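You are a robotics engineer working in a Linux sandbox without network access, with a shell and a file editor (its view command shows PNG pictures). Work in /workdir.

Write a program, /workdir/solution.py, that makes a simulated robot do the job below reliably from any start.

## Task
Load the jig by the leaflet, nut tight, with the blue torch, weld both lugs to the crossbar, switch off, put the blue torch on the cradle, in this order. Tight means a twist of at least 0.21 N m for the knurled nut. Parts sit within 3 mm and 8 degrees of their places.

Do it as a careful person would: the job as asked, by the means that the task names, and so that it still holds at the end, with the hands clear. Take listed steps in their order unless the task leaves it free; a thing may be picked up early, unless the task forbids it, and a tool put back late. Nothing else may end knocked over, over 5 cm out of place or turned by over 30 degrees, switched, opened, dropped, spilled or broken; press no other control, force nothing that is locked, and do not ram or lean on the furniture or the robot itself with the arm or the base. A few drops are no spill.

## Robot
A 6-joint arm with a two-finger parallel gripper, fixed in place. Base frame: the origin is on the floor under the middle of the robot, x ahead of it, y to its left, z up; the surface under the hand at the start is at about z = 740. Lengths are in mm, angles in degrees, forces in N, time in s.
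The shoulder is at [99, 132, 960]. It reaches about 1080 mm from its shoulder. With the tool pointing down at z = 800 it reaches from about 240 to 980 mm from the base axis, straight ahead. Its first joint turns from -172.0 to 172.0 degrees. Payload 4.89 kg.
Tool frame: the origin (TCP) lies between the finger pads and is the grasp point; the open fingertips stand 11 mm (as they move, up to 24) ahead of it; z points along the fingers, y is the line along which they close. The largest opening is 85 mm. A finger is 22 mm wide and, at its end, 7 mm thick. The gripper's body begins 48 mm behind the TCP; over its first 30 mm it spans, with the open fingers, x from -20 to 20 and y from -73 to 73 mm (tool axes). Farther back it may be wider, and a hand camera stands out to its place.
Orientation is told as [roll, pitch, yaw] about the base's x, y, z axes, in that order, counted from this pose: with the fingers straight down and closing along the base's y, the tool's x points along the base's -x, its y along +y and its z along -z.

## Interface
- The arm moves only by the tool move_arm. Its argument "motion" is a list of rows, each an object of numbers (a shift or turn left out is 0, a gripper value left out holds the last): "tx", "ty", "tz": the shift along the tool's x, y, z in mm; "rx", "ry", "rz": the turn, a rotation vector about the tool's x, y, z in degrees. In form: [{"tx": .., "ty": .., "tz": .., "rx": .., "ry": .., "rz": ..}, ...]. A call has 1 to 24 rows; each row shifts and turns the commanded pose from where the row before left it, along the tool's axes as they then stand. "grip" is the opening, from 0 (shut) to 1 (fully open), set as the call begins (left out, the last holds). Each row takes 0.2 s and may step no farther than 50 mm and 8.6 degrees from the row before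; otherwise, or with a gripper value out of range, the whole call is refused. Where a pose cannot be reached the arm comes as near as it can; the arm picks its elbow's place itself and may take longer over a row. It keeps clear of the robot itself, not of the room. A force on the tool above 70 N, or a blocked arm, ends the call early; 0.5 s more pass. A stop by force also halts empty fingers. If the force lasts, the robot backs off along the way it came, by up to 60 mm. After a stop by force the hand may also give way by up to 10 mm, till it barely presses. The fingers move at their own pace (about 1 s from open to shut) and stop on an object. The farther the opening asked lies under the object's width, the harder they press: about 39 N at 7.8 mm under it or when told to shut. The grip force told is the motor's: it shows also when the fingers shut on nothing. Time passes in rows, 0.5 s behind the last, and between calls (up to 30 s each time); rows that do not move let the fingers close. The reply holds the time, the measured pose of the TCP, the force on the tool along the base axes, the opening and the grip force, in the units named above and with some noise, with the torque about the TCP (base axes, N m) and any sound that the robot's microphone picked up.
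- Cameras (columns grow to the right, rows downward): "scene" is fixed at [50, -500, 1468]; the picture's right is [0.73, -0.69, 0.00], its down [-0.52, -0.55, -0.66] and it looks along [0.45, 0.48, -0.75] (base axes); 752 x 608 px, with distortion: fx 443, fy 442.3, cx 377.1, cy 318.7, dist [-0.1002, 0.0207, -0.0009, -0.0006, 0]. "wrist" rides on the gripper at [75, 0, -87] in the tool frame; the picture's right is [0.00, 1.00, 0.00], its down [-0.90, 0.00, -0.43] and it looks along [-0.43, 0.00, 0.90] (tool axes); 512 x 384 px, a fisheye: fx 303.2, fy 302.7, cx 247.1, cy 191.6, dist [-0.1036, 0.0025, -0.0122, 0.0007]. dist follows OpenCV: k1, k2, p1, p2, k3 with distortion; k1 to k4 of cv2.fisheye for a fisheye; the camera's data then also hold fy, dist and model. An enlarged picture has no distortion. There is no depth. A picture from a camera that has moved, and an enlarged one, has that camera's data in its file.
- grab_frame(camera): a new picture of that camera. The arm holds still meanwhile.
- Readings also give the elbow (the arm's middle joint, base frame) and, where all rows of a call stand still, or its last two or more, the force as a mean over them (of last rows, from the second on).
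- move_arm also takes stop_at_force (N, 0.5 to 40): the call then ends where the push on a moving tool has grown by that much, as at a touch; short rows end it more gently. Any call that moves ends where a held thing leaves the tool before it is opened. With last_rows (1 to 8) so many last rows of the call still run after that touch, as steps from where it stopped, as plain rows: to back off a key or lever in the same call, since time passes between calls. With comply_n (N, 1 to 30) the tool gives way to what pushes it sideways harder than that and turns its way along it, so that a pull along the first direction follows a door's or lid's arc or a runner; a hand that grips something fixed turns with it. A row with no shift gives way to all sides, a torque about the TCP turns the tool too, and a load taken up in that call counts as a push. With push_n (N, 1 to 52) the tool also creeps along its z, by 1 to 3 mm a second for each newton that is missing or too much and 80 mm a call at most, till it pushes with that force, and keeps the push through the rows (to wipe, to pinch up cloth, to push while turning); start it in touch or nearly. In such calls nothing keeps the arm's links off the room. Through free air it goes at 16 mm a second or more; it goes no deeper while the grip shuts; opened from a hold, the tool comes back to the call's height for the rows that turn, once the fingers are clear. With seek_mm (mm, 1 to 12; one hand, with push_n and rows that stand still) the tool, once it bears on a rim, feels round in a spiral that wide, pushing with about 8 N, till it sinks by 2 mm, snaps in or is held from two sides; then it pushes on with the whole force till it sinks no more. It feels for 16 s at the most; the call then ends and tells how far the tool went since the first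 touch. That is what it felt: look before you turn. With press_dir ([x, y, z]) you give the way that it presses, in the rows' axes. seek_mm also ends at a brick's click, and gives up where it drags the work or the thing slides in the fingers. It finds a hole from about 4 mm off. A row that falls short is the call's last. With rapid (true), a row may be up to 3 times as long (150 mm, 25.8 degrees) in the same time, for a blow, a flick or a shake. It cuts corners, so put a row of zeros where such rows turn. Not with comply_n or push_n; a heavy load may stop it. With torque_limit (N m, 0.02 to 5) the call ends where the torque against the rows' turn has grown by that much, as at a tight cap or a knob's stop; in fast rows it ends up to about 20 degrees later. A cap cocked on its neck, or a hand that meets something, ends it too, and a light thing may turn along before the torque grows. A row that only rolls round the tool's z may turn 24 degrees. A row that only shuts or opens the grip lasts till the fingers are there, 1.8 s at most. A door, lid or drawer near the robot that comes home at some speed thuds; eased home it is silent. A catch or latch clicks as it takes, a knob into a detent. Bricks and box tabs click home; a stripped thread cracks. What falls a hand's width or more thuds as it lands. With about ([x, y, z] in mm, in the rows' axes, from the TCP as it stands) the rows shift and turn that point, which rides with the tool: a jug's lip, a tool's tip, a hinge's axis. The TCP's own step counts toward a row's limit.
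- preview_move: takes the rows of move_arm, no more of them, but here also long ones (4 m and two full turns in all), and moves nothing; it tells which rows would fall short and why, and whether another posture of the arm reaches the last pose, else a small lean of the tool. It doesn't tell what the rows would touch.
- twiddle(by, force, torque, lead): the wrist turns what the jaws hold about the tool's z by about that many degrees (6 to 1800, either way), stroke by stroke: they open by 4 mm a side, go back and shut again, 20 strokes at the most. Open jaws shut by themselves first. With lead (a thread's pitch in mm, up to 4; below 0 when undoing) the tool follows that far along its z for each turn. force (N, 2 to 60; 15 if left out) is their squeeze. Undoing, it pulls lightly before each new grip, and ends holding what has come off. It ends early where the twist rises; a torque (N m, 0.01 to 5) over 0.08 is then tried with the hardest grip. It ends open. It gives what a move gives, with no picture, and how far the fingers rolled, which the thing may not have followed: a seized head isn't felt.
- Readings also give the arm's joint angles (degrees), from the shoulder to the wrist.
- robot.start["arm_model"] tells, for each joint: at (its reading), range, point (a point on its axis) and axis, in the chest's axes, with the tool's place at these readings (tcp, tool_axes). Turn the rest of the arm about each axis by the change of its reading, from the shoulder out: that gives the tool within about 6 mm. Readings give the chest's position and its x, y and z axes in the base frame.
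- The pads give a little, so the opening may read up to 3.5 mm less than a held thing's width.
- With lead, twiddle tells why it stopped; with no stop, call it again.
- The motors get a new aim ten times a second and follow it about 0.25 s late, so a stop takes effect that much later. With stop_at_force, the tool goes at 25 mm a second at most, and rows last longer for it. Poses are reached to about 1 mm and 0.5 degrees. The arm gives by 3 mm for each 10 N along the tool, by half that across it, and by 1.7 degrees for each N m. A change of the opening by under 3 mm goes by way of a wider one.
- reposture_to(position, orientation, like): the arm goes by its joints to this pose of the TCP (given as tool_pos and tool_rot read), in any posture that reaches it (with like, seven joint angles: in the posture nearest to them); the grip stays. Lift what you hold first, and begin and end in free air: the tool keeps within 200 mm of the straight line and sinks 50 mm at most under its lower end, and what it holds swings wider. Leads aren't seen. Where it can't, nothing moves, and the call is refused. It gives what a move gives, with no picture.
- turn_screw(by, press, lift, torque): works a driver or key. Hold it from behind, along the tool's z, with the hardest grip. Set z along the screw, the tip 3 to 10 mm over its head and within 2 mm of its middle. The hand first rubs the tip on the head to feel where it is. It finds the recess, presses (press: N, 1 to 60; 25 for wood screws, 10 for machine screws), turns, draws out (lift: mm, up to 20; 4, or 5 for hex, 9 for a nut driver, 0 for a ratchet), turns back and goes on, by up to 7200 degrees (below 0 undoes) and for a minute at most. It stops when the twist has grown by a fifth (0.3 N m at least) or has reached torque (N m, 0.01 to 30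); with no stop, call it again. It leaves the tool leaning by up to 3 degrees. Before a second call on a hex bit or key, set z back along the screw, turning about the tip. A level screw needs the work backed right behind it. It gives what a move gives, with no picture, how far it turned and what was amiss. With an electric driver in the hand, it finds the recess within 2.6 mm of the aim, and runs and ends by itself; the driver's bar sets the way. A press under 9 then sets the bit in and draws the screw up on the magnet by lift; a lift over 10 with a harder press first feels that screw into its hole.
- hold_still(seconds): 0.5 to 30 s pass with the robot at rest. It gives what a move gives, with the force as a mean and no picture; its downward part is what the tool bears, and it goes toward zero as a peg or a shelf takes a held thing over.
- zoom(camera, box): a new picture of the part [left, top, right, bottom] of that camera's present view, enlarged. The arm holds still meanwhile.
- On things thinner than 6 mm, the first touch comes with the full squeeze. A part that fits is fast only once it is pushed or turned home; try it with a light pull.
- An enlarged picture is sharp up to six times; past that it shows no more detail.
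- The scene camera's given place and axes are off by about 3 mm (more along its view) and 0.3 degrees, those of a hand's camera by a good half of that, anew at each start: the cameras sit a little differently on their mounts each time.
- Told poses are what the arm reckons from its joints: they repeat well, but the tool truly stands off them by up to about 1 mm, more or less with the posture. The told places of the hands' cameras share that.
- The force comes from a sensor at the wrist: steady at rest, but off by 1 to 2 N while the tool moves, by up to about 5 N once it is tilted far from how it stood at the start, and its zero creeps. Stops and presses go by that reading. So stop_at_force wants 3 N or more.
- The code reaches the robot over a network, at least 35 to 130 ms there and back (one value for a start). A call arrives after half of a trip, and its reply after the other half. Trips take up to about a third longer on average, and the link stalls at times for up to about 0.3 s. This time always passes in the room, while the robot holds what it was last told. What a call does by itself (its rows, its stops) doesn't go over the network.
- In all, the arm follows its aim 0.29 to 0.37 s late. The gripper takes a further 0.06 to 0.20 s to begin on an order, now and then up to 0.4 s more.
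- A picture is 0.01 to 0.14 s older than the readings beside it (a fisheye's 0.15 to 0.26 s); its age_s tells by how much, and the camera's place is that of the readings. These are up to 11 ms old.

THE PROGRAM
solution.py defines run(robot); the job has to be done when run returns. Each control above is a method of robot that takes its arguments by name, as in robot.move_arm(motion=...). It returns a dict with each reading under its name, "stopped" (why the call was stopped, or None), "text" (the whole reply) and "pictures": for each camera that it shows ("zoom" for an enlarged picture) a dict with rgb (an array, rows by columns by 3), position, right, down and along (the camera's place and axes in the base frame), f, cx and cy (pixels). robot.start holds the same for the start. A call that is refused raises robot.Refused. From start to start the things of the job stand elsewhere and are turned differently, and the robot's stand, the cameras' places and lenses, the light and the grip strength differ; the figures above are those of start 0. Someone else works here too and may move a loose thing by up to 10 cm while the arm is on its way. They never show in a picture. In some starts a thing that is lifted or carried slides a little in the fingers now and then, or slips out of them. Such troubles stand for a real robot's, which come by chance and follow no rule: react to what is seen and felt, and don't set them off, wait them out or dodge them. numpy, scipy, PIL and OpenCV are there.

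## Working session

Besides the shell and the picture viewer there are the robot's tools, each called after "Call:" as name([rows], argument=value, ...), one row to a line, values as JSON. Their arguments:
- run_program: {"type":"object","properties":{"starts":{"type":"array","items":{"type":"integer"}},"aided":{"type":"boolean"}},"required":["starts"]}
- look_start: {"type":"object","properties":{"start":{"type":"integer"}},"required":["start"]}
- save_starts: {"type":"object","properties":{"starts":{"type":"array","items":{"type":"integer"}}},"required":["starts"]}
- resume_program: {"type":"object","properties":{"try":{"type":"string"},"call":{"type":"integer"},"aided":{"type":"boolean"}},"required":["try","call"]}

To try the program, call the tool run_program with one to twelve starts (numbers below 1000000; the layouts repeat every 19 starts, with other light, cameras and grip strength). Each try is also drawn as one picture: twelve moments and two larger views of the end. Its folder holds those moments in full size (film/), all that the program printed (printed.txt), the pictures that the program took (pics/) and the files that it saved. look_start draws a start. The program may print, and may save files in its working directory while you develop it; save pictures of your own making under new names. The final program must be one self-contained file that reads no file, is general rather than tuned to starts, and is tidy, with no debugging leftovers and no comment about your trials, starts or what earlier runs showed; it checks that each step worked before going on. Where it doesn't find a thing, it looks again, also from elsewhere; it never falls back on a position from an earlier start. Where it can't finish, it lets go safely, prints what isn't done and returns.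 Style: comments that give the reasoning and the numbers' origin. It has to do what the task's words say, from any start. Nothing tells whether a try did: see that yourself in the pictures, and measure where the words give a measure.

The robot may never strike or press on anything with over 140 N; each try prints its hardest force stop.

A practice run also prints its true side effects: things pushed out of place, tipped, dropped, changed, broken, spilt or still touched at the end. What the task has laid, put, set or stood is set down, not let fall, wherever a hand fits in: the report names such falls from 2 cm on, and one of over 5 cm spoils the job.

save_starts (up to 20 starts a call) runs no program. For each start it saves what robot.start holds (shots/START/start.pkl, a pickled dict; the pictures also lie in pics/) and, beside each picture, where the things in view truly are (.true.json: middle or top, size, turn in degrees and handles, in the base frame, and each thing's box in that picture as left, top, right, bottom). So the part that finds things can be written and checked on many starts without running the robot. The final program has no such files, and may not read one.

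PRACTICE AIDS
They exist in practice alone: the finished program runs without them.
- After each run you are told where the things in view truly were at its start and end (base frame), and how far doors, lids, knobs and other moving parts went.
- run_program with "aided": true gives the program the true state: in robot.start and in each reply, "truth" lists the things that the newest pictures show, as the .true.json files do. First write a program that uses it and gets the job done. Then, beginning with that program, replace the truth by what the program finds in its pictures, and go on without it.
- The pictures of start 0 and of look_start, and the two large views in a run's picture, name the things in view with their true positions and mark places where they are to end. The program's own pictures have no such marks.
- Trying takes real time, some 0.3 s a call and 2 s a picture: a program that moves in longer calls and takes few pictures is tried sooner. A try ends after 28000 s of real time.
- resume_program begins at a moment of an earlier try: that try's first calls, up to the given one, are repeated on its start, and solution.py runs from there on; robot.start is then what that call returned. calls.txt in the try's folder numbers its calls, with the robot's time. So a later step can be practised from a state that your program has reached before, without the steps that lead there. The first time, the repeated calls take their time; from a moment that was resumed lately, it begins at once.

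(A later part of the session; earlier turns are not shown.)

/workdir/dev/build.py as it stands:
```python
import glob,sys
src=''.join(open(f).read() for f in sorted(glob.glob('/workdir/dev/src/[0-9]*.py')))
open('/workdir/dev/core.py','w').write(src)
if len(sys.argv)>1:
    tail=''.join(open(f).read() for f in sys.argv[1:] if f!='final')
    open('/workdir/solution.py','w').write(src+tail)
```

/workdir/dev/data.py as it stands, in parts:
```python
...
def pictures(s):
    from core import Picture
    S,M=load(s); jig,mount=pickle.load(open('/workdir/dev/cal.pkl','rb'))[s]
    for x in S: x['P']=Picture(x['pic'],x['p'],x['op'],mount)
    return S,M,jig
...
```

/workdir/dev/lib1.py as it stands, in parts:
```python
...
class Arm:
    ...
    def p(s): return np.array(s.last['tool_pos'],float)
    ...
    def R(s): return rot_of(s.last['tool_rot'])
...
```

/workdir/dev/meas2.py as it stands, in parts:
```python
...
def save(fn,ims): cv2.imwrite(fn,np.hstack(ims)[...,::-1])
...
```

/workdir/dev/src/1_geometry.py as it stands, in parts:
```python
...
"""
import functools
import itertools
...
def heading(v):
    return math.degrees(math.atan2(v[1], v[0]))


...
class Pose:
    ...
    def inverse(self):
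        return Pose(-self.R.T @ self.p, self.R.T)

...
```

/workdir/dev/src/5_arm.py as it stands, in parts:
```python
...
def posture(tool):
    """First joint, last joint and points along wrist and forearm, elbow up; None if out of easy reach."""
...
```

```bash
cd /workdir; cat dev/src/5_arm.py dev/src/6_plan.py; cat /tmp/t6.py; cat dev/data.py dev/viz.py
```

```text
# ---------------------------------------------------------------- the arm

# From the arm's model: the first joint's place, the wrist's offset from it, and the lengths of the links.
BASE, SIDESTEP, UPPER_ARM, FOREARM, WRIST, HAND = vec(60, 0, 960), 134, 425, 392, 100, 242
TOUCH = 6  # a push that the wrist's sensor tells safely from its own noise


class Upset(Exception):
    """Something didn't go as planned; the step has to begin again with a fresh look."""


def posture(tool):
    """First joint, last joint and points along wrist and forearm, elbow up; None if out of easy reach."""
    wrist = tool.p - HAND * tool.axis - BASE
    if norm(wrist[:2]) < 230:
        return None
    first = heading(wrist) - math.degrees(math.asin(SIDESTEP / norm(wrist[:2])))
    out, side = turn(Z * first).T[:2]
    link = unit(np.cross(tool.axis, side))
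    knee = wrist - WRIST * link - SIDESTEP * side
    bend = (knee @ knee - UPPER_ARM ** 2 - FOREARM ** 2) / (2 * UPPER_ARM * FOREARM)
    last = math.degrees(math.atan2(tool.R[:, 0] @ np.cross(link, tool.axis), -tool.R[:, 0] @ link))
    if not -0.93 < bend < 0.965 or abs(first) > 165 or abs(last) > 170 or abs(tool.axis @ side) > 0.9:
        return None
    shoulder = math.atan2(knee @ out, knee[2]) - math.atan2(FOREARM * math.sqrt(1 - bend ** 2),
                                                            UPPER_ARM + FOREARM * bend)
    elbow = UPPER_ARM * (math.sin(shoulder) * out + math.cos(shoulder) * Z)
    chain = [wrist, wrist - WRIST * link, knee, knee + 0.3 * (elbow - knee)]
    return first, last, BASE + np.array(chain + [(a + b) / 2 for a, b in zip(chain, chain[1:])])


def between(a, b, step):
    """The poses of the rows from a to b. The tool turns the way round that the last joint allows."""
    def lean_and_yaw(tool):
        lean = swing(-Z, tool.axis)
        yaw, joints = heading(-lean.T @ tool.R[:, 0]), posture(tool)
        middle = joints[0] - joints[1] if joints else heading(tool.p)
        return np.r_[turn_of(lean), middle + wrap(yaw - middle)]

    first, last = lean_and_yaw(a), lean_and_yaw(b)
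    if norm(turn_of(b.R @ a.R.T)) < 5 and norm(b.p - a.p) < 150:
        last[3] = first[3] + wrap(last[3] - first[3])
    rows = max(1, math.ceil(norm(b.p - a.p) / step), math.ceil((norm((last - first)[:3]) + abs(last - first)[3]) / 8))
    poses = []
    for t in np.arange(1, rows + 1) / rows:
        angles = first + t * (last - first)
        poses.append(Pose(a.p + t * (b.p - a.p), turn(angles[:3]) @ tool_down(angles[3])))
    return poses


class Arm:
    def __init__(self, robot):
        self.robot, self.reading = robot, robot.start
        self.lens = robot.start["pictures"]["wrist"]
        self.mount = CAMERA

    @property
    def pose(self):
        rotation = Rotation.from_euler("xyz", self.reading["tool_rot"], degrees=True)
        return Pose(self.reading["tool_pos"], rotation.as_matrix() @ tool_down(0))

    @property
    def opening(self):
        return self.reading["opening"]

    def follow(self, poses, rest=0, **options):
        """Go through the poses, a row each, then stand still for `rest` rows. Tells why it stopped, if it did."""
        poses = list(poses)
        poses += poses[-1:] * rest
        for i in range(0, len(poses), 24):
            rows, chunk = [], poses[i:i + 24]
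            # Where the arm lags, the first row is taken from where it truly is and may need company.
            lead = between(self.pose, chunk[0], 49)
            if len(lead) > 1 and (norm(chunk[0].p - self.pose.p) > 49.5
                                  or norm(turn_of(chunk[0].R @ self.pose.R.T)) > 8.5):
                return self.follow(lead + poses[i + 1:], **options)
            for a, b in zip([self.pose] + chunk, chunk):
                step = a.inverse @ b
                rows.append(dict(zip(("tx", "ty", "tz", "rx", "ry", "rz"), np.r_[step.p, turn_of(step.R)].tolist())))
            self.reading = self.robot.move_arm(motion=rows, **options)
            if self.reading["stopped"]:
                return self.reading["stopped"]
        return None

    def move(self, target, step=40, **options):
        return self.follow(between(self.pose, target, step), **options)

    def feel(self, target, force=TOUCH, step=5):
        """Go slowly, and stop at a touch."""
        return self.move(target, step, stop_at_force=force)

    def grip(self, opening):
        self.reading = self.robot.move_arm(motion=[{"tx": 0}], grip=opening / 85)

    def picture(self, point, half):
        """An enlarged picture that reaches about `half` mm round a point."""
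        q = (self.pose @ self.mount).inverse(point)
        size = vec(*self.lens["rgb"].shape[1::-1])
        reach = np.clip(self.lens["f"] * math.atan(half / norm(q)), 30, size.min() / 2 - 1)
        centre = np.clip(pixels(self.lens, q[None])[0], reach, size - reach)
        box = [int(round(edge)) for edge in (*(centre - reach), *(centre + reach))]
        data = self.robot.zoom(camera="wrist", box=box)["pictures"]["zoom"]
        return Picture(data, self.pose.p, self.opening, self.mount)


# ---------------------------------------------------------------- planning

CRUISE = TABLE + 105  # nothing that moves across the table hangs lower: a pin on the jig stands 91 high
SIGHT = turn(Y * -11) @ Z  # a line of sight in the tool's frame, midway between the fingers and the picture's top


def lowest(tool, points):
    balls = tool(HAND_BALLS[:, :3])[:, 2] - HAND_BALLS[:, 3]
    return min(tool(points)[:, 2].min(), balls.min())


def clearance(tool, points, room):
    """How far the arm and these points of the tool's frame keep from everything; -inf if out of reach."""
    joints = posture(tool)
    if joints is None:
        return -math.inf
    centres = np.vstack([tool(HAND_BALLS[:, :3]), joints[2]])
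    radii = np.r_[HAND_BALLS[:, 3], [65] * len(joints[2])]
    gap = min(lowest(tool, points) - TABLE, (np.minimum(room.distance(centres, 90), centres[:, 2] - TABLE) - radii).min())
    return gap if gap < 0 else min(gap, room.distance(tool(points)).min())


def route(start, target, points, room):
    """Rows up from start, across, and to above the target: as low as is clear, drawn in where the reach ends."""
    def above(tool, z, pull):
        return Pose(np.r_[tool.p[:2] - pull * unit(tool.p[:2]), z], tool.R)

    turning = between(start, Pose(start.p, target.R), 40)
    safe = CRUISE + max(tool.p[2] - lowest(tool, points) for tool in [start] + turning)
    end = above(target, max(target.p[2], CRUISE + target.p[2] - lowest(target, points)), 0)
    while posture(end) is None and end.p[2] > target.p[2]:
        end = above(end, max(end.p[2] - 10, target.p[2]), 0)
    best = (-math.inf, None)
    for rise, pull in itertools.product((0, 40, 90, 160, 260), (0, 60, 160)):
        z = max(safe, min(start.p[2], target.p[2])) + rise
        stops = [start, above(start, max(z, start.p[2]), pull), above(target, max(z, target.p[2]), pull), end]
        legs = [between(a, b, 40) if norm(a.p - b.p) + norm(turn_of(a.R @ b.R.T)) > 0.01 else []
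                for a, b in zip(stops, stops[1:])]
        # The ends were checked when they were chosen; the way across has to keep well clear.
        gap = min([clearance(tool, points, room) + 8 for tool in legs[0] + legs[2]]
                  + [clearance(tool, points, room) for tool in legs[1]] + [20])
        if gap > best[0]:
            best = (gap, legs[0] + legs[1] + legs[2] or [end])
        if gap >= 10:
            break
    if best[0] < 3:
        raise Upset("no clear way for the arm")
    return best[1]


def cheapest(options, extra):
    """The option with the least sum of its own cost and a dearer one, worked out only as far as needed."""
    best = (math.inf, None)
    for cost, option in sorted(options, key=lambda o: o[0]):
        if cost >= best[0]:
            break
        total = cost + extra(option)
        if total < best[0]:
            best = (total, option)
    return best


def wrist_cost(tool, last=0.0):
    """For turning the last joint from `last`, and for coming near its ends."""
    joints = posture(tool)
    if joints is None or abs(joints[1]) > 155:
        return math.inf
    return abs(joints[1] - last) / 600 + (max(0, abs(joints[1]) - 110) / 60) ** 2


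def lean_cost(tool):
    lean = angle(tool.axis, -Z)
    return math.inf if lean > 62 else (lean / 40) ** 2 + (tool.R[2, 1] / 0.3) ** 2


def crowding(tool, openings, room, rise):
    """The cost of the hand standing there and going up from there: infinite where it would touch."""
    wide = hand_points(max(openings))
    if posture(tool.shifted(Z * rise)) is None or any(clearance(tool, hand_points(o), room) < 1.5 for o in openings):
        return math.inf
    gap = min(clearance(tool.shifted(Z * up), wide, room) for up in (7, 20, rise))
    return math.inf if gap < 2 else (max(0, 8 - gap) / 4) ** 2


@functools.lru_cache(None)
def holds(part):
    """Ways to hold a part, as (cost, the tool in the part's frame); the pads close along the part's y."""
    found, tip, own = [], fingertip(part.width), Solids([(part, Pose())])
    pitches = np.arange(-120, 121, 7.5) if part.round else (0, 10, -10, 20, -20)
    for pitch, (rank, bite) in itertools.product(pitches, enumerate(part.bites)):
        for deeper in (0, -2, 2, 5) if abs(pitch) > 20 else [0]:
            R = tool_down(0, pitch)
            tool = Pose(bite - (tip - deeper) * R[:, 2], R)
            x, _, z = tool.inverse(part.flank).T
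            share = min(1.0, ((abs(x) < 11) & (z < tip) & (z > tip - 37)).sum() / part.full)
            if share > 0.35 and own.distance(tool(hand_points(part.width + 4))).min() > 1.9:
                found.append((3 * (1 - share) ** 2 + 0.04 * rank, tool))
    return found


def spins(part):
    return [Pose(R=turn(Z * a)) for a in range(0, 360, 15)] if part.round else [Pose()]


Plan = collections.namedtuple("Plan", "hold opening goal")


def plan_carry(part, pose, goals, room, tool_now):
    """A hold that is clear both where the part is and at one of the goals, or None."""
    last = (posture(tool_now) or (0, 0))[1]
    likes = [spin @ Pose(R=like) for spin in spins(part) for like in part.likes]
    goals = [goal @ like for goal in goals for like in likes]
    axes, closing = np.array([goal.R[2] for goal in goals]), (part.width, part.width + 8)

    @functools.lru_cache(None)
    def placing(grip):
        upward = np.flatnonzero(axes @ grip.axis < -0.45)
        options = [(lean_cost(goals[i] @ grip) + wrist_cost(goals[i] @ grip), goals[i]) for i in upward]
        return cheapest(options, lambda goal: crowding(goal @ grip, closing, room, 60))

    def rest_of_cost(option):
        start, grip, opening = option
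        cost = placing(grip)[0]
        return cost if cost == math.inf else cost + crowding(start @ grip, (part.width, opening), room, 50)

    options = []
    for start, (cost, grip) in itertools.product([pose @ spin for spin in spins(part)] + (
            [] if part.round else [pose @ Pose(R=turn(Z * 180))] if len(part.likes) > 2 else []), holds(part)):
        tool = start @ grip
        cost += lean_cost(tool)
        if cost < math.inf and tool(grid((-11, 11), [0], [fingertip(part.width)]))[:, 2].min() > TABLE + 1.4:
            cost += wrist_cost(tool, last)
            options += [(cost + tight, (start, grip, part.width + play)) for play, tight in ((16, 0), (8, 0.8))]
    cost, option = cheapest(options, rest_of_cost)
    return option and (option[0], Plan(option[1].inverse, option[2], placing(option[1])[1]))
import sys; sys.path.insert(0,'/workdir/dev')
from viz import *; from data import *
import core,time
cv2.setNumThreads(1)
for s in map(int,sys.argv[1:]):
    S,M,jig=pictures(s); pics=[x['P'] for x in S[4:14]]
    T=[(getattr(core,NAMES[t['name']]),truth_pose(t),t) for t in M['things'].values() if t['name'] in NAMES]
    t0=time.time()
    c=jig([[-230,-650,0],[380,650,0],[-230,650,0],[380,-650,0]]); ov=Overview(pics,c.mean(0),(c.max(0)-c.min(0))[:2]/2)
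    out=['start %d'%s]
    others=[(JIG,jig)]; I=np.eye(3); jy=heading(jig.R[:,0])
    for sh,z,yaws in [(PIN_BOARD,752,all_round(PIN_BOARD)),(LUG_BOARD,752,all_round(LUG_BOARD)),(TORCH,835,all_round(TORCH)),(LEAFLET,740,jy-90+np.arange(-45,45,1.5))]:
        sc,q=max((confirm(sh,g,pics,others) for g in itertools.islice(ov.guesses(sh,I,z,yaws),3)),key=lambda x:x[0]); others.append((sh,q))
        b=[b for a,b,c in T if a is sh][0]
        if norm(b.p-q.p)>15 or angle(b.R[:,0],q.R[:,0])>3: out.append('BAD %s %.2f %s %.0f'%(sh.name,sc,b.inverse(q.p).round(),angle(b.R[:,0],q.R[:,0])))
        if sh is TORCH: others.append((CRADLE,q))
    decoys=Solids([(Shape().block((-112,40,0),(10,28,40)),jig),(Shape().block((0,0,-90),(75,36,40)),others[3][1])])
    C=sorted((c for p in (BAR,STRAP,LUG,NUT,SPACER,PIN,BUSH) for c in candidates(p,ov,others,4 if p.round else 2)),key=lambda c:-c[0])
    got=[]; low=[]
    for sc,sh,q in C:
        if sc<.4 or (got and Solids(got).distance(q(sh.body)).min()<-3) or (sh in (NUT,SPACER) and decoys.distance(q.p)[0]<0): continue
        got.append((sh,q)); d=min(norm(q.p-b.p) for a,b,c in T if a is sh); tl=angle(q.axis,Z)
        if d<8: low.append('%s %.2f%s'%(sh.name[:3],sc,'/%d'%tl if tl>8 else ''))
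        else: out.append('FP %s %.2f%s/%d'%(sh.name[:3],sc,jig.inverse(q.p).astype(int),tl))
    for a,b,t in T:
        if isinstance(a,Part) and not any(sh is a and norm(q.p-b.p)<8 for sh,q in got): out.append('MISS %s %s'%(a.name,jig.inverse(b.p).astype(int)))
    print(*out,'|',*low[-4:],'|',round(time.time()-t0),flush=True)
import pickle,glob,numpy as np
def folder(s): return sorted(glob.glob(f'/workdir/runs/00[789]_start{s}'))[0]
def load(s):
    f=folder(s); return pickle.load(open(f+'/shots.pkl','rb')),pickle.load(open(f+'/meta.pkl','rb'))
def pictures(s):
    from core import Picture
    S,M=load(s); jig,mount=pickle.load(open('/workdir/dev/cal.pkl','rb'))[s]
    for x in S: x['P']=Picture(x['pic'],x['p'],x['op'],mount)
    return S,M,jig
def truths(M,name): return [t for t in M['things'].values() if t['name']==name]
def old(run):
    from core import Picture,Pose,turn,Z,JIG,CAMERA,calibrate
    S=pickle.load(open('/workdir/runs/003_start4/shots.pkl','rb'))
    pics=[Picture(x['pic'],x['p']) for x in S[:6]]
    jig,mount,sc=calibrate(JIG,Pose((544.5,-374.6,756),turn(Z*-45)),pics,CAMERA)
    S=pickle.load(open(f'/workdir/runs/{run}_start4/shots.pkl','rb'))
    for x in S: x['P']=Picture(x['pic'],x['p'],x.get('op',85),mount)
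    return S,jig
NAMES={'locating pin':'PIN','pivot bush':'BUSH','crossbar':'BAR','copper spacer':'SPACER','lug plate':'LUG','clamp strap':'STRAP','knurled nut':'NUT','blue pin board':'PIN_BOARD','blue lug board':'LUG_BOARD','leaflet':'LEAFLET','blue torch':'TORCH'}
def truth_pose(t):
    from core import Pose,turn,Z
    n=NAMES[t['name']]; p=Pose(t['centre'],turn(Z*t['yaw']))
    if n=='BAR': return p@Pose(R=turn(Z*90))
    if 'BOARD' in n: return Pose(np.r_[p.p[:2],752],p.R)
    if n=='LEAFLET': q=p@Pose((0,-96.5,0)); q.p[2]=740; return q
    if n=='TORCH': return p@Pose((26.5,0,28),turn(Z*180))
    return p
from core import *
from PIL import Image, ImageDraw
def overlay(pic,items,others=(),crop=None,size=512,text=''):
    """items: list of (shape,pose); crop: (centre point, half mm)"""
    H,W=pic.rgb.shape[:2]; box=(0,0,W,H)
    if crop is not None:
        c=pic.project(crop[0])[0]; h=crop[1]*pic.lens['f']/norm(np.array(crop[0])-pic.camera.p); box=(c[0]-h,c[1]-h,c[0]+h,c[1]+h)
    k=size/(box[2]-box[0]); A=np.array([[k,0,-k*box[0]],[0,k,-k*box[1]]])
    im=Image.fromarray(cv2.warpAffine(pic.rgb,A,(size,int(k*(box[3]-box[1])+.5)),flags=cv2.INTER_CUBIC)); d=ImageDraw.Draw(im)
    for shape,pose in items:
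        s=Sighting(pic,shape,pose,others)
        if len(s.points):
            for u,v in pic.project(pose(s.points))@A[:,:2].T+A[:,2]: d.rectangle([u-.5,v-.5,u+.5,v+.5],fill=(0,255,0))
    d.text((2,2),text,fill='yellow'); return im
def montage(ims,cols,out='/tmp/a.png'):
    w=max(i.width for i in ims); h=max(i.height for i in ims)
    W=Image.new('RGB',(w*cols,h*((len(ims)+cols-1)//cols)))
    for k,i in enumerate(ims): W.paste(i,((k%cols)*w,(k//cols)*h))
    W.save(out)
def rect(pic,pose,hx,hy,z=0,res=.4,grid=10):
    x,y=np.meshgrid(np.arange(-hx,hx+1e-6,res),np.arange(hy,-hy-1e-6,-res)); P=pose(np.c_[x.ravel(),y.ravel(),np.full(x.size,z)])
    uv=pic.project(P).reshape(*x.shape,2).astype(np.float32)
    im=Image.fromarray(cv2.remap(pic.rgb,uv[...,0],uv[...,1],cv2.INTER_CUBIC)); d=ImageDraw.Draw(im)
    if grid:
        for gx in range(-int(hx//grid)*grid,int(hx)+1,grid):
            for gy in range(-int(hy//grid)*grid,int(hy)+1,grid):
                u,v=(gx+hx)/res,(hy-gy)/res; big=gx%(5*grid)==0 and gy%(5*grid)==0
                d.rectangle([u-big,v-big,u+big,v+big],fill=(255,255,0) if gx or gy else (255,0,0))
    return im
```

View /workdir/start0/pics/000_scene.png

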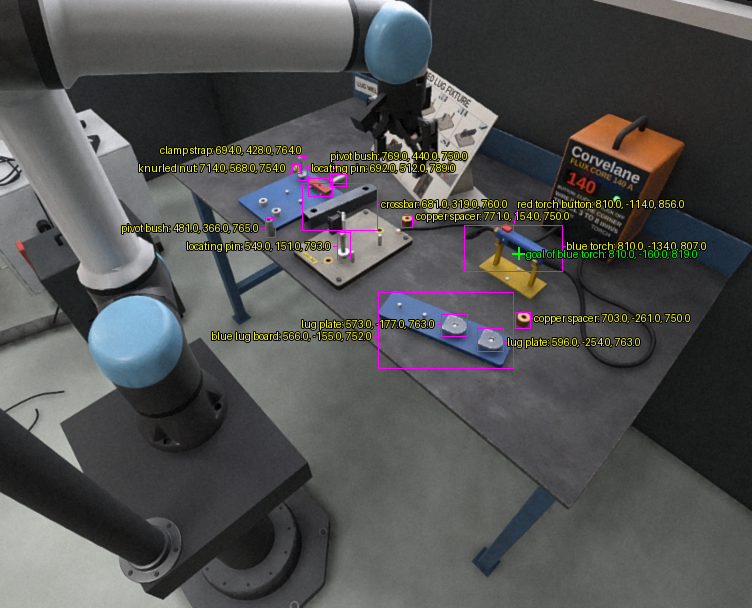

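```bash
cd /workdir; ls runs; ls runs/006_start4 runs/007_start19; cat solution.py | head -150; ls pics shots | head -30
```

```text
002_start4
003_start4
004_start4
005_start4
006_start4
007_start19
007_start20
007_start21
007_start22
008_start23
008_start24
008_start25
008_start26
008_start27
008_start28
008_start29
008_start30
009_start31
009_start32
009_start33
009_start34
009_start35
009_start36
009_start37
runs/006_start4:
calls.txt
film
film.png
pics
printed.txt
shots.pkl
solution.py

runs/007_start19:
calls.txt
film
film.png
meta.pkl
pics
printed.txt
shots.pkl
solution.py
import numpy as np, cv2, pickle, math
from scipy.spatial.transform import Rotation as Rot
Z=np.array([0,0,1.])
R0=np.diag([-1.,1,-1])
def rot_of(rpy): return Rot.from_euler('xyz',rpy,degrees=True).as_matrix()@R0
def rpy_of(R): return Rot.from_matrix(R@R0.T).as_euler('xyz',degrees=True)
def down(yaw): return rot_of([0,0,yaw])
def pose(yaw,pitch=0.,roll=0.): return down(yaw)@Rot.from_euler('yx',[pitch,roll],degrees=True).as_matrix()
def rv2R(v): return cv2.Rodrigues(np.asarray(v,float))[0]
def R2rv(R): return Rot.from_matrix(R).as_rotvec()
CAM_P=np.array([75.,0,-87.4]); TILT=np.radians(25.55)
CAM_R=np.array([[0,1,0],[-np.cos(TILT),0,-np.sin(TILT)],[-np.sin(TILT),0,np.cos(TILT)]]).T
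MODEL={'at': [-16.61, -0.5, 0.0, 100.6, 100.1, 90.0, -16.59], 'range': [[-170.0, 170.0], [-95.0, 112.0], [0.0, 0.0], [2.0, 164.0], [-66.0, 273.0], [-170.0, 170.0], [-175.0, 175.0]], 'point': [[60.0, 0.0, 0.0], [99.5, 132.2, 0.0], [99.5, 132.2, 0.0], [58.5, 7.8, 425.0], [428.3, -102.6, 356.2], [464.6, 19.1, 356.2], [560.4, -9.5, 256.2]], 'axis': [[0.0, 0.0, 1.0], [0.2859, 0.9583, 0.0], [0.0, 0.0, 0.0], [0.2859, 0.9583, 0.0], [-0.2859, -0.9583, 0.0], [-0.9583, 0.2859, 0.0], [0.0, 0.0, -1.0]], 'tcp': [560.4, -9.5, 114.2], 'tool_axes': [[-1.0, 0.0003, 0.0], [0.0003, 1.0, 0.0], [0.0, 0.0, -1.0]]}
class Arm:
    def __init__(s,robot):
        s.r=robot; s.last=robot.start; m=robot.start.get('arm_model',MODEL); s.m={k:np.array(v,float) for k,v in m.items()}
        s.lens=robot.start['pictures'].get('wrist') or dict(f=303.2,fy=302.7,cx=247.1,cy=191.6,dist=[-0.1036,0.0025,-0.0122,0.0007])
    @property
    def p(s): return np.array(s.last['tool_pos'],float)
    @property
    def R(s): return rot_of(s.last['tool_rot'])
    def fk(s,q):
        R=np.eye(3);t=np.array([0,0,960.]);P=[];A=[]
        for a,c,d in zip(s.m['axis'],s.m['point'],np.radians(q-s.m['at'])):
            P.append(R@c+t);A.append(R@a); R=R@rv2R(a*d); t=P[-1]-R@c
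        return R@s.m['tcp']+t,R@s.m['tool_axes'].T,np.array(P),np.array(A)
    def ik(s,p,R):
        q=np.array([np.degrees(np.arctan2(p[1],p[0]-60))-12,25,0,85,110,90,0.])
        Rt=s.fk(q)[1]; x=Rt.T@R; q[6]=np.degrees(np.arctan2(x[1,0]-x[0,1],x[0,0]+x[1,1]))
        for i in range(40):
            pt,Rt,P,A=s.fk(q); e=np.r_[p-pt,300*R2rv(R@Rt.T)]
            if np.linalg.norm(e)<.2: q[6]=(q[6]+180)%360-180; return q
            Jm=np.vstack([np.cross(A,pt-P).T,300*A.T]); d=np.degrees(np.linalg.solve(Jm.T@Jm+100*np.eye(7),Jm.T@e))
            q=q+d*min(1,25/np.abs(d).max()); q[3]=max(q[3],5)
        return None
    def follow(s,poses,still=0,**kw):
        pc,Rc=s.p,s.R; rows=[]
        for p,R in poses:
            rows.append(dict(zip(('tx','ty','tz','rx','ry','rz'),map(float,np.r_[Rc.T@(p-pc),np.degrees(R2rv(Rc.T@R))])))); pc,Rc=p,R
        rows+=[dict(tx=0.)]*still
        for i in range(0,len(rows),24):
            s.last=s.r.move_arm(motion=rows[i:i+24],**kw)
            if s.last['stopped']: break
        return s.last
    def line(s,p0,R0,p1,R1,step):
        rv=R2rv(R0.T@R1); ang=np.degrees(np.linalg.norm(rv)); q0=q1=None
        if ang>30: q0,q1=s.ik(p0,R0),s.ik(p1,R1)
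        if q0 is not None and q1 is not None:
            Rs=[s.fk(q0+(q1-q0)*t)[1] for t in np.linspace(0,1,13)]
            ang=12*max(np.degrees(np.linalg.norm(R2rv(a.T@b))) for a,b in zip(Rs,Rs[1:]))
            at=lambda t:s.fk(q0+(q1-q0)*t)[1]
        else: at=lambda t:R0@rv2R(rv*t)
        n=max(1,math.ceil(np.linalg.norm(p1-p0)/step),math.ceil(ang/8))
        return [(p0+(p1-p0)*k/n,at(k/n) if k<n else R1) for k in range(1,n+1)]
    def go(s,*legs,step=45,**kw):
        pc,Rc=s.p,s.R; poses=[]
        for leg in legs:
            p=np.array(leg[0],float); R=Rc if leg[1] is None else leg[1]
            poses+=s.line(pc,Rc,p,R,leg[2] if len(leg)>2 else step); pc,Rc=p,R
        return s.follow(poses,**kw)
def mv(a,p,R=None,**kw): return a.go((p,R),**kw)
def fine(a,p,R,**kw):
    mv(a,p,R,**kw); return mv(a,p,R)
def show(tag,r):
    print(tag,'t',r['t'],r['tool_pos'],r['tool_rot'],'F',r['contact_force'],'T',r['wrist_torque'],'op',r['opening'],r['grasp_force'],'STOP:' ,(r['stopped'] or '')[:70],[l[:120] for l in r['text'].split('\n') if l.split(':')[0] not in ('t','tool_pos','tool_rot','contact_force','wrist_torque','opening','grasp_force','joint angles','elbow','chest position','chest axes',"joints allow a turn about the tool's z of",'mean force') and not l.startswith('stopped in row')])
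def grip(a,mm):
    a.last=a.r.move_arm(motion=[dict(tx=0)],grip=mm/85.); return a.last
def fish(cam,q):
    q=np.atleast_2d(q); r=np.hypot(q[:,0],q[:,1])+1e-9; th=np.arctan2(r,q[:,2]); k=cam['dist']
    d=th*(1+k[0]*th**2+k[1]*th**4+k[2]*th**6+k[3]*th**8)
    return np.c_[cam['f']*d*q[:,0]/r+cam['cx'],cam['fy']*d*q[:,1]/r+cam['cy']]
SHOTS=[]
def snap(a,P,half,tag=''):
    cam=a.lens
    C=a.p+a.R@CAM_P; M=a.R@CAM_R; q=M.T@(np.array(P,float)-C)
    uv=fish(cam,q)[0]; h=cam['f']*half/np.linalg.norm(q)
    box=[max(0,uv[0]-h),max(0,uv[1]-h),min(512,uv[0]+h),min(384,uv[1]+h)]
    z=a.r.zoom(camera='wrist',box=[int(round(b)) for b in box])
    SHOTS.append(dict(tag=tag,pic=z['pictures']['zoom'],p=a.last['tool_pos'],rot=a.last['tool_rot'],truth=z.get('truth'),op=a.last['opening']))
    pickle.dump(SHOTS,open('shots.pkl','wb'))
    return z
def view(a,P,yaw,pitch,dist,half,tag='',off=10):
    R=pose(yaw,pitch); M=R@CAM_R
    d=M@np.array([0,-np.sin(np.radians(off)),np.cos(np.radians(off))])
    p=np.array(P,float)-d*dist-R@CAM_P
    mv(a,p,R,still=2)
    return snap(a,P,half,tag)
def project(pic,P):
    M=np.c_[pic['right'],pic['down'],pic['along']]; q=(P-pic['position'])@M
    if pic.get('model')=='fisheye': return fish(pic,q)
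    x=q[:,:2]/np.maximum(q[:,2:],1); 
    if pic.get('model')=='radial':
        k=pic['dist']; r2=np.minimum((x**2).sum(1,keepdims=True),3); x=x*(1+k[0]*r2+k[1]*r2**2)
    return x*[pic['f'],pic.get('fy',pic['f'])]+[pic['cx'],pic['cy']]
def ortho(pic,z,res=1.5):
    X,Y=np.meshgrid(np.arange(-200,1200,res),np.arange(-1100,1100,res)); uv=project(pic,np.c_[X.ravel(),Y.ravel(),np.full(X.size,z)]).reshape(*X.shape,2).astype(np.float32)
    return cv2.remap(pic['rgb'],uv[...,0],uv[...,1],cv2.INTER_LINEAR)
def findjig(pic):
    im=ortho(pic,756).astype(np.float32); y=(np.minimum(im[...,0],im[...,1])-im[...,2])/(im.max(2)+15)
    m=cv2.morphologyEx((y>.27).astype(np.uint8),cv2.MORPH_CLOSE,np.ones((5,5)))
    n,l,st,c=cv2.connectedComponentsWithStats(m); c=c*1.5+[-200,-1100]; c=c[(st[:,4]*2.25>120)&(st[:,4]*2.25<900)]
    best=(12,None)
    for a in c:
        for b in c:
            d=np.linalg.norm(b-a)
            if abs(d-170)<8:
                u=(b-a)/d; v=np.array([-u[1],u[0]]); e=np.linalg.norm(c-((a+b)/2-112*u+40*v),axis=1).min()+abs(d-170)
                if e<best[0]: best=(e,((a+b)/2,np.degrees(np.arctan2(u[1],u[0]))))
    return best[1]
def view2(a,P,yaw,pitch,dist,half,tag,off=10,side=0):
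    for k in range(8):
        R=pose(yaw,pitch-5*k); M=R@CAM_R
        d=M@np.array([np.sin(np.radians(side)),-np.sin(np.radians(off)),np.cos(np.radians(off))]); d/=np.linalg.norm(d)
        p=np.array(P,float)-d*dist-R@CAM_P
        q=a.ik(p,R)
        if q is not None and q[3]>18: break
    mv(a,p,R,still=1)
    return snap(a,P,half,tag)
def run(robot):
    a=Arm(robot); pics=robot.start['pictures']; things={}
    def note(r):
        for t in r.get('truth') or []:
            if 'centre' in t: things[(t['name'],tuple(t['centre']))]=t
    note(robot.start)
    j=findjig(pics['wrist']) or findjig(pics['scene'])
    az0=np.degrees(np.arctan2(a.p[1],a.p[0]))
    for d in (0,35,-35,70,-70):
        if j is not None: break
        az=az0+(d if az0<0 else -d); mv(a,[560*np.cos(np.radians(az)),560*np.sin(np.radians(az)),1060],down(az),still=1)
        j=findjig(robot.grab_frame(camera='wrist')['pictures']['wrist']); print('sweep',az,j)
    O=np.r_[j[0],756]; JY=j[1]; JR=Rot.from_euler('z',JY,degrees=True).as_matrix()
    for yaw,pitch in ((-90,10),(0,10),(90,10),(0,-20)):
        view2(a,O,JY+yaw,pitch,300,140,'cal',off=14)
    for u,vs in ((-50,(460,230,0,-230,-460)),(170,(-460,-230,0,230,460))):
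        for v in vs: note(view2(a,O+JR@[u,v,-16],JY,10,430,170,'survey',off=15.5))
    loose=[t for t in things.values() if t['name'] in ('locating pin','pivot bush','copper spacer','knurled nut')]
    loose.sort(key=lambda t:-((np.array(t['centre'])-O)@JR)[1]); seen=set()
    for t in loose:
        if t['tilt']==0 and t['name'] in seen: continue
        if t['tilt']==0: seen.add(t['name'])
        P=np.array(t['centre']); az=np.degrees(np.arctan2(P[1],P[0]))
        for side in (15,-15): view2(a,P,az,-5,250,55,'close %s %s'%(t['name'],t['centre']),side=side)
    pickle.dump(dict(things=things,jig=j,start=robot.start),open('meta.pkl','wb'))
pics:

shots:
0
1
10
11
12
13
14
15
16
17
18
2
3
4
5
6
7
8
9
```

```bash
cd /workdir; sed -n '/^def view/,$p' runs/006_start4/solution.py | tail -n +7; cat runs/006_start4/printed.txt | cut -c1-330 | tail -40; ls /tmp/*.png
```

```text
O=np.array([544.4,-374.75,756.]); JY=-44.85; JR=Rot.from_euler('z',JY,degrees=True).as_matrix()
def J(u,v,z): return O+JR@[u,v,z]
def up(p,z=930): return np.array([p[0],p[1],z])
CR=np.array([459.6,-756.6,835.]); D=np.array([1,1,0])/2**.5
def sz(a,box): a.r.zoom(camera='scene',box=box)
def press(a):
    B=CR+D*46; B[2]=884; R=down(-135)
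    a.go((up(a.p),None),(up(B),R),(B+Z*8,R,15),grip=0); mv(a,B+Z*8,R)
    show('press',mv(a,B-Z*8,R,step=1,stop_at_force=10))
    show('rel',mv(a,B+Z*20,R,step=10))
def run(robot):
    a=Arm(robot); a.last=robot.hold_still(seconds=.5)
    press(a); robot.grab_frame(camera='scene')
    R=pose(-135,20); G=CR+D*10+Z*10
    a.go((up(G),R),(G+Z*50,R,20),grip=55/85); mv(a,G+Z*50,R); snap(a,CR+D*60,70,'before')
    show('down',mv(a,G,R,step=5,stop_at_force=6)); show('shut',grip(a,0)); snap(a,CR+D*90,70,'gripped')
    tip=CR+D*157.5-Z*78; tip_t=a.R.T@(tip-a.p); print(tip_t)
    a.go((G+Z*25,R,5),(G+Z*70,R,15),still=3); show('lift',a.last); snap(a,a.p+a.R@tip_t*.6,70,'lifted')
    R=pose(JY-90,20); back=JR@[0,-.643,.766]
    def at(P): return P-R@tip_t
    for k,(u0,u1) in enumerate(((67,23),(-23,-67))):
        s0,s1=J(u0,-20.5,28.5),J(u1,-20.5,28.5)
        a.go((at(s0+back*25+Z*40),R,20),(at(s0+back*25),R,10)); mv(a,at(s0+back*25),R,still=2); show('ready',a.last); snap(a,a.p+a.R@tip_t*.8,50,'ready'); sz(a,[250,250,380,355])
        P=[s0+back*15,s0+back*5]+[s0+(s1-s0)*i/40 for i in range(41)]+[s1+back*8,s1+back*25]
        rows=[dict(zip(('tx','ty','tz'),map(float,R.T@(b-c)))) for c,b in zip([s0+back*25]+P,P)]
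        a.last=robot.move_arm(motion=rows[:24]); show('weld a',a.last)
        a.last=robot.move_arm(motion=rows[24:]); show('weld b',a.last)
        snap(a,(s0+s1)/2,50,'welded')
    R=pose(-135,20)
    a.go((a.p+Z*40,None,15),(G+Z*60,R,20),(G+Z*20,R,10)); mv(a,G+Z*20,R); snap(a,a.p+a.R@tip_t*.6,70,'back')
    show('set',mv(a,G-Z*3,R,step=1.5,stop_at_force=8)); grip(a,55); mv(a,G+Z*70,R,step=15)
    press(a); robot.grab_frame(camera='scene')
    mv(a,up(a.p,960),grip=1)
    view(a,J(0,-20,28),JY-90,-15,220,80,'end')
    snap(a,J(45,-20,28),35,'end');snap(a,J(-45,-20,28),35,'end')
press t 467.4 [491.4, -724.2, 879.3] [-0.3, -0.2, -134.8] F [-0.2, 0.4, 3.8] T [0.04, 0.02, -0.01] op 0.0 9.9 STOP:  ['heard: click']
rel t 468.7 [492.8, -724.0, 901.5] [0.1, 0.2, -134.8] F [0.0, 0.2, -0.4] T [-0.02, 0.02, -0.02] op 0.0 16.2 STOP:  []
down t 474.2 [466.5, -748.9, 843.9] [0.2, 20.1, -134.6] F [-0.1, 0.4, -0.3] T [-0.04, -0.03, 0.01] op 55.2 0.1 STOP:  []
shut t 476.3 [466.5, -748.8, 844.2] [0.2, 20.1, -134.6] F [0.3, 1.3, 0.7] T [0.13, -0.08, 0.04] op 30.0 19.4 STOP:  []
[108.17129383   1.20104883 132.44550095]
lift t 479.4 [466.5, -749.4, 914.8] [-0.2, 19.9, -135.3] F [-0.1, 0.2, -4.8] T [0.05, -0.11, 0.0] op 30.0 20.1 STOP:  []
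ready t 484.1 [461.0, -550.7, 890.9] [-0.1, 20.0, -134.7] F [0.1, 0.0, -4.0] T [0.04, -0.07, 0.04] op 30.0 19.7 STOP:  []
weld a t 489.7 [456.2, -523.5, 871.9] [-0.1, 20.0, -134.7] F [-0.3, 0.3, -3.8] T [-0.01, -0.12, 0.02] op 30.0 19.8 STOP:  []
weld b t 494.6 [430.2, -519.2, 891.0] [-0.1, 20.1, -134.7] F [-0.2, 0.5, -4.5] T [-0.02, -0.1, -0.01] op 30.0 19.9 STOP:  []
ready t 498.2 [398.2, -487.9, 891.0] [0.3, 19.9, -135.0] F [-0.4, 0.0, -4.6] T [0.05, -0.13, 0.03] op 30.0 19.7 STOP:  []
weld a t 503.8 [392.8, -460.7, 871.7] [0.3, 19.9, -134.9] F [-0.2, 0.0, -4.1] T [0.01, -0.09, 0.01] op 30.0 19.3 STOP:  []
weld b t 508.6 [366.5, -456.9, 891.1] [0.3, 19.9, -134.9] F [0.2, 0.2, -4.6] T [0.0, -0.07, 0.04] op 30.0 20.1 STOP:  []
set t 518.7 [466.4, -750.1, 844.4] [0.2, 20.0, -134.9] F [1.1, -0.3, 1.5] T [0.05, -0.14, -0.04] op 30.0 19.4 STOP:  []
press t 529.4 [491.4, -724.5, 879.4] [0.0, 0.1, -135.0] F [-0.5, 0.7, 5.8] T [0.04, -0.01, 0.0] op 0.0 10.1 STOP:  ['heard: click']
rel t 530.7 [492.5, -724.0, 900.6] [0.0, 0.1, -135.0] F [-0.2, -0.1, -0.6] T [0.01, 0.01, 0.0] op 0.0 15.7 STOP:  []
/tmp/a.png
/tmp/b.png
/tmp/bush.png
/tmp/c.png
/tmp/nut.png
/tmp/pin.png
/tmp/sc0.png
/tmp/sc12.png
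/tmp/sc16.png
/tmp/sc4.png
/tmp/sc8.png
/tmp/spacer.png
```

```bash
cd /workdir; sed -n '/^def view/,$p' runs/005_start4/solution.py | tail -n +7; ls runs/002_start4/pics runs/003_start4/pics
```

```text
O=np.array([544.4,-374.75,756.]); JY=-44.85; JR=Rot.from_euler('z',JY,degrees=True).as_matrix()
def J(u,v,z): return O+JR@[u,v,z]
def up(p,z=900): return np.array([p[0],p[1],z])
def pick(a,tag,p,yaw,w,inh=20,half=45):
    p=np.array(p,float); R=down(yaw)
    a.go((up(a.p),None),(up(p),R),(p+Z*40,R),grip=(w+16)/85.)
    mv(a,p+Z*40,R); snap(a,p-Z*15,50,tag+' before')
    show(tag+' down',mv(a,p,R,step=5,stop_at_force=6))
    show(tag+' shut',grip(a,0))
    a.go((p+Z*20,R,7),(up(p),R,30),still=2); show(tag+' up',a.last)
    snap(a,a.p-Z*inh,half,tag+' hand')
def place(a,tag,p,yaw,w,h):
    R=down(yaw)
    a.go((up(p),R,35),(p+Z*h,R,25)); mv(a,p+Z*h,R); show(tag+' over',a.last); snap(a,a.p-Z*30,45,tag+' over')
    r=mv(a,p-Z*2,R,step=max(2,(h+3)/24+.01),stop_at_force=8); show(tag+' in %.1f'%(r['tool_pos'][2]-p[2]),r)
    if r['tool_pos'][2]-p[2]>2:
        a.last=r=a.r.move_arm(motion=[dict(tx=0)]*15,push_n=10,comply_n=2); show(tag+' push %.1f'%(r['tool_pos'][2]-p[2]),r)
    show(tag+' open',grip(a,w+10))
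    a.go((a.p+Z*25,R,8),(up(p),R))
def run(robot):
    a=Arm(robot)
    pick(a,'sp1',[525,-545,767],-45,28); place(a,'sp1',J(45,-43.3,27),JY-90,28,36)
    d=np.array([np.cos(np.radians(46)),np.sin(np.radians(46)),0])
    pick(a,'lug1',np.array([266.8,-587.6,778])+d*6,46-180,44); place(a,'lug1',J(45,-37.3,39),JY-90,44,32)
    pick(a,'lug2',np.array([211.5,-645.6,778])+d*6,46-180,44); place(a,'lug2',J(-45,-37.3,39),JY-90,44,32)
    pick(a,'strap',[787,-251,780],45,24); place(a,'strap',J(0,38,67),JY+90,24,36)
    pick(a,'nut',[960,-157,767],-10,30)
    p=J(0,38,76+27); R=down(JY)
    mv(a,up(p),R,step=30); fine(a,p+Z*6,R); snap(a,a.p-Z*30,45,'nut over')
    show('nut on',mv(a,p-Z*8,R,step=1,stop_at_force=4))
    for i in range(5):
        a.last=r=robot.twiddle(by=1800,force=15,torque=0.3,lead=1.25); show('twiddle',r)
        snap(a,a.p-Z*25,45,'nut tw')
        if 'torque' in (r['stopped'] or '') or 'twist' in (r['stopped'] or ''): break
    grip(a,50); mv(a,a.p+Z*100,R)
    view(a,J(0,0,40),JY+90,-20,260,110,'end')
runs/002_start4/pics:
000_scene.json
000_scene.png
000_wrist.json
000_wrist.png
001_zoom.json
001_zoom.png
002_zoom.json
002_zoom.png
003_zoom.json
003_zoom.png
004_zoom.json
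004_zoom.png
005_zoom.json
005_zoom.png
006_zoom.json
006_zoom.png
007_zoom.json
007_zoom.png
008_zoom.json
008_zoom.png
009_zoom.json
009_zoom.png
011_wrist.json
011_wrist.png
012_zoom.json
012_zoom.png

runs/003_start4/pics:
000_scene.json
000_scene.png
000_wrist.json
000_wrist.png
003_zoom.json
003_zoom.png
007_zoom.json
007_zoom.png
011_zoom.json
011_zoom.png
014_zoom.json
014_zoom.png
018_zoom.json
018_zoom.png
022_zoom.json
022_zoom.png
025_zoom.json
025_zoom.png
030_zoom.json
030_zoom.png
034_zoom.json
034_zoom.png
037_zoom.json
037_zoom.png
041_zoom.json
041_zoom.png
044_zoom.json
044_zoom.png
048_zoom.json
048_zoom.png
053_zoom.json
053_zoom.png
056_zoom.json
056_zoom.png
060_zoom.json
060_zoom.png
063_zoom.json
063_zoom.png
068_zoom.json
068_zoom.png
072_zoom.json
072_zoom.png
075_zoom.json
075_zoom.png
```

```bash
cd /workdir; python3 - <<'E'
from PIL import Image
import glob
fs=sorted(glob.glob('runs/002_start4/pics/*zoom.png'))
W=Image.new('RGB',(5*300,2*300))
for k,f in enumerate(fs):
    i=Image.open(f); print(f,i.size); i.thumbnail((300,300)); W.paste(i,((k%5)*300,(k//5)*300))
W.save('/tmp/a.png')
E
```

```text
runs/002_start4/pics/001_zoom.png (752, 605)
runs/002_start4/pics/002_zoom.png (752, 605)
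runs/002_start4/pics/003_zoom.png (752, 605)
runs/002_start4/pics/004_zoom.png (752, 605)
runs/002_start4/pics/005_zoom.png (752, 605)
runs/002_start4/pics/006_zoom.png (752, 605)
runs/002_start4/pics/007_zoom.png (752, 605)
runs/002_start4/pics/008_zoom.png (752, 605)
runs/002_start4/pics/009_zoom.png (752, 605)
runs/002_start4/pics/012_zoom.png (512, 512)
```

View /tmp/a.png

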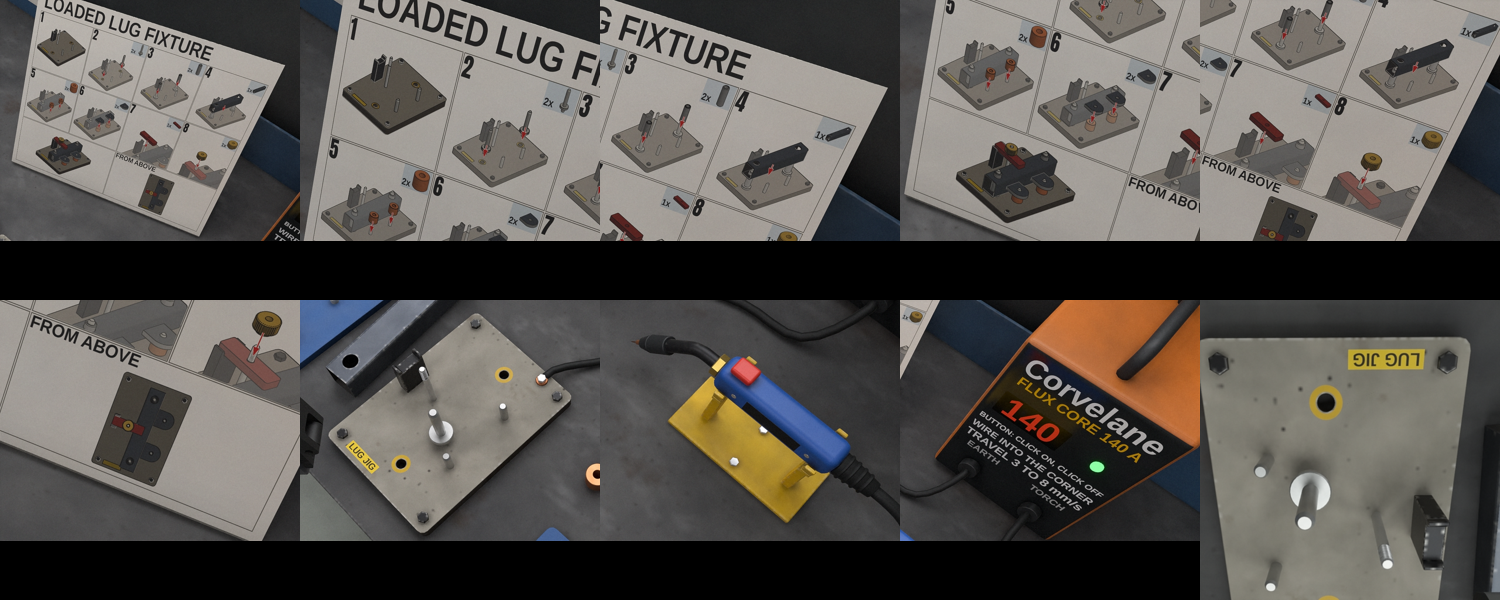

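```bash
cd /workdir; sed -i 's/^import functools/import collections\nimport functools/' dev/src/1_geometry.py; python3 dev/build.py; cat > /tmp/t7.py <<'E'
import sys; sys.path.insert(0,'/workdir/dev')
from viz import *; from data import *
import core,time
for s in range(19,38):
    S,M,jig=pictures(s)
    st=M['start']; a=Arm(type('R',(),dict(start=st)))
    j=posture(a.pose)
    print(s,'jig',jig.p[:2].round(),round(heading(jig.R[:,0])),'ik',np.round(j[:2],1),st['joint angles'][0] if 'joint angles' in st else list(st))
    print('   ',*['%s%s%s'%(NAMES[t['name']][:3],jig.inverse(t['centre']).round().astype(int),'/%d'%t['tilt'] if t['tilt'] else '') for t in M['things'].values() if t['name'] in NAMES and isinstance(getattr(core,NAMES[t['name']]),Part) and abs(jig.inverse(t['centre'])[0])<190 and abs(jig.inverse(t['centre'])[1])<150])
E
OMP_NUM_THREADS=1 python3 /tmp/t7.py 2>&1 | cut -c1-260; head -c 1500 runs/007_start19/calls.txt
```

```text
19 jig [600. 170.] 0 ik [-52.6 -52.6] -52.6
    BAR[ 81 149   4] PIN[-51 -19  37] SPA[171 -15  -6]
20 jig [600.  70.] 0 ik [-12. -12.] -12.0
    BAR[-33 147   3] PIN[41 47 36] BUS[-138   38    8]
21 jig [ 509. -481.] -45 ik [-22.4 -22.4] -22.5
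   
22 jig [ 474. -304.] -45 ik [-83.1 -83.1] -83.1
    BAR[-42 142   4] PIN[168 144  21] PIN[41  7 37] SPA[-106 -105   -6]
23 jig [ 545. -375.] -45 ik [-75.3 -75.3] -75.3
    BAR[ 41 146   3] PIN[-27 -12  36]
24 jig [700.  70.] 0 ik [-11.3 -11.3] -11.3
    BAR[ 48 137   3] PIN[81 30 36] BUS[-111  112    8]
25 jig [ 509. -340.] -45 ik [-29.2 -29.2] -29.2
    BAR[-25 147   4] PIN[ 32 -11  37]
26 jig [270. 510.] 45 ik [32.4 32.4] 32.4
    BUS[-140   70    9] SPA[173 -29  -6]
27 jig [600. 121.] 0 ik [4.1 4. ] 4.1
    PIN[59 28 38]
28 jig [ 545. -446.] -45 ik [-47.4 -47.5] -47.4
    PIN[-73 -20  37]
29 jig [ 474. -233.] -45 ik [-105.5 -105.5] -105.5
    BUS[-74 105  10] SPA[ 187 -141   -5] SPA[178 -24  -5]
30 jig [ 403. -304.] -45 ik [-70.8 -70.8] -70.8
    BAR[-19 138   4] SPA[  83 -107   -6] BUS[-146   65    9]
31 jig [600. 120.] 0 ik [7.1 7.1] 7.1
    BAR[-38 149   4]
32 jig [446. 473.] 45 ik [68.5 68.6] 68.5
    PIN[  3 -32  37]
33 jig [ 545. -304.] -45 ik [-83.9 -83.9] -83.9
    BAR[-17 145   4] SPA[ -61 -112   -6]
34 jig [650.  20.] 0 ik [-11.3 -11.3] -11.3
    PIN[15 24 36] SPA[  54 -150   -7]
35 jig [ 367. -339.] -45 ik [-66.5 -66.4] -66.5
    BUS[124 108   9] PIN[-17  40  37] SPA[-101 -129   -6]
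36 jig [ 439. -481.] -45 ik [-110.5 -110.6] -110.6
    PIN[-67 -42  37] PIN[140 106  21]
37 jig [ 474. -376.] -45 ik [-82.4 -82.4] -82.4
    BUS[172  64   8]
1 3.5 s move_arm
2 3.5 s zoom
3 6.8 s move_arm
4 6.8 s zoom
5 10.1 s move_arm
6 10.2 s zoom
7 13.5 s move_arm
8 13.5 s zoom
9 16.6 s move_arm
10 16.6 s zoom
11 18.7 s move_arm
12 18.8 s zoom
13 20.9 s move_arm
14 20.9 s zoom
15 23.0 s move_arm
16 23.0 s zoom
17 25.1 s move_arm
18 25.2 s zoom
19 27.1 s move_arm
20 27.1 s zoom
21 29.2 s move_arm
22 29.2 s zoom
23 31.3 s move_arm
24 31.4 s zoom
25 33.5 s move_arm
26 33.5 s zoom
27 35.6 s move_arm
28 35.7 s zoom
29 37.8 s move_arm
30 37.8 s zoom
31 39.3 s move_arm
32 39.3 s zoom
33 41.0 s move_arm
34 41.1 s zoom
35 42.5 s move_arm
36 42.6 s zoom
37 44.7 s move_arm
38 44.7 s zoom
39 46.2 s move_arm
40 46.3 s zoom
41 48.5 s move_arm
42 48.6 s zoom
43 50.1 s move_arm
44 50.1 s zoom
45 53.4 s move_arm
46 53.4 s zoom
47 54.9 s move_arm
48 55.0 s zoom
```

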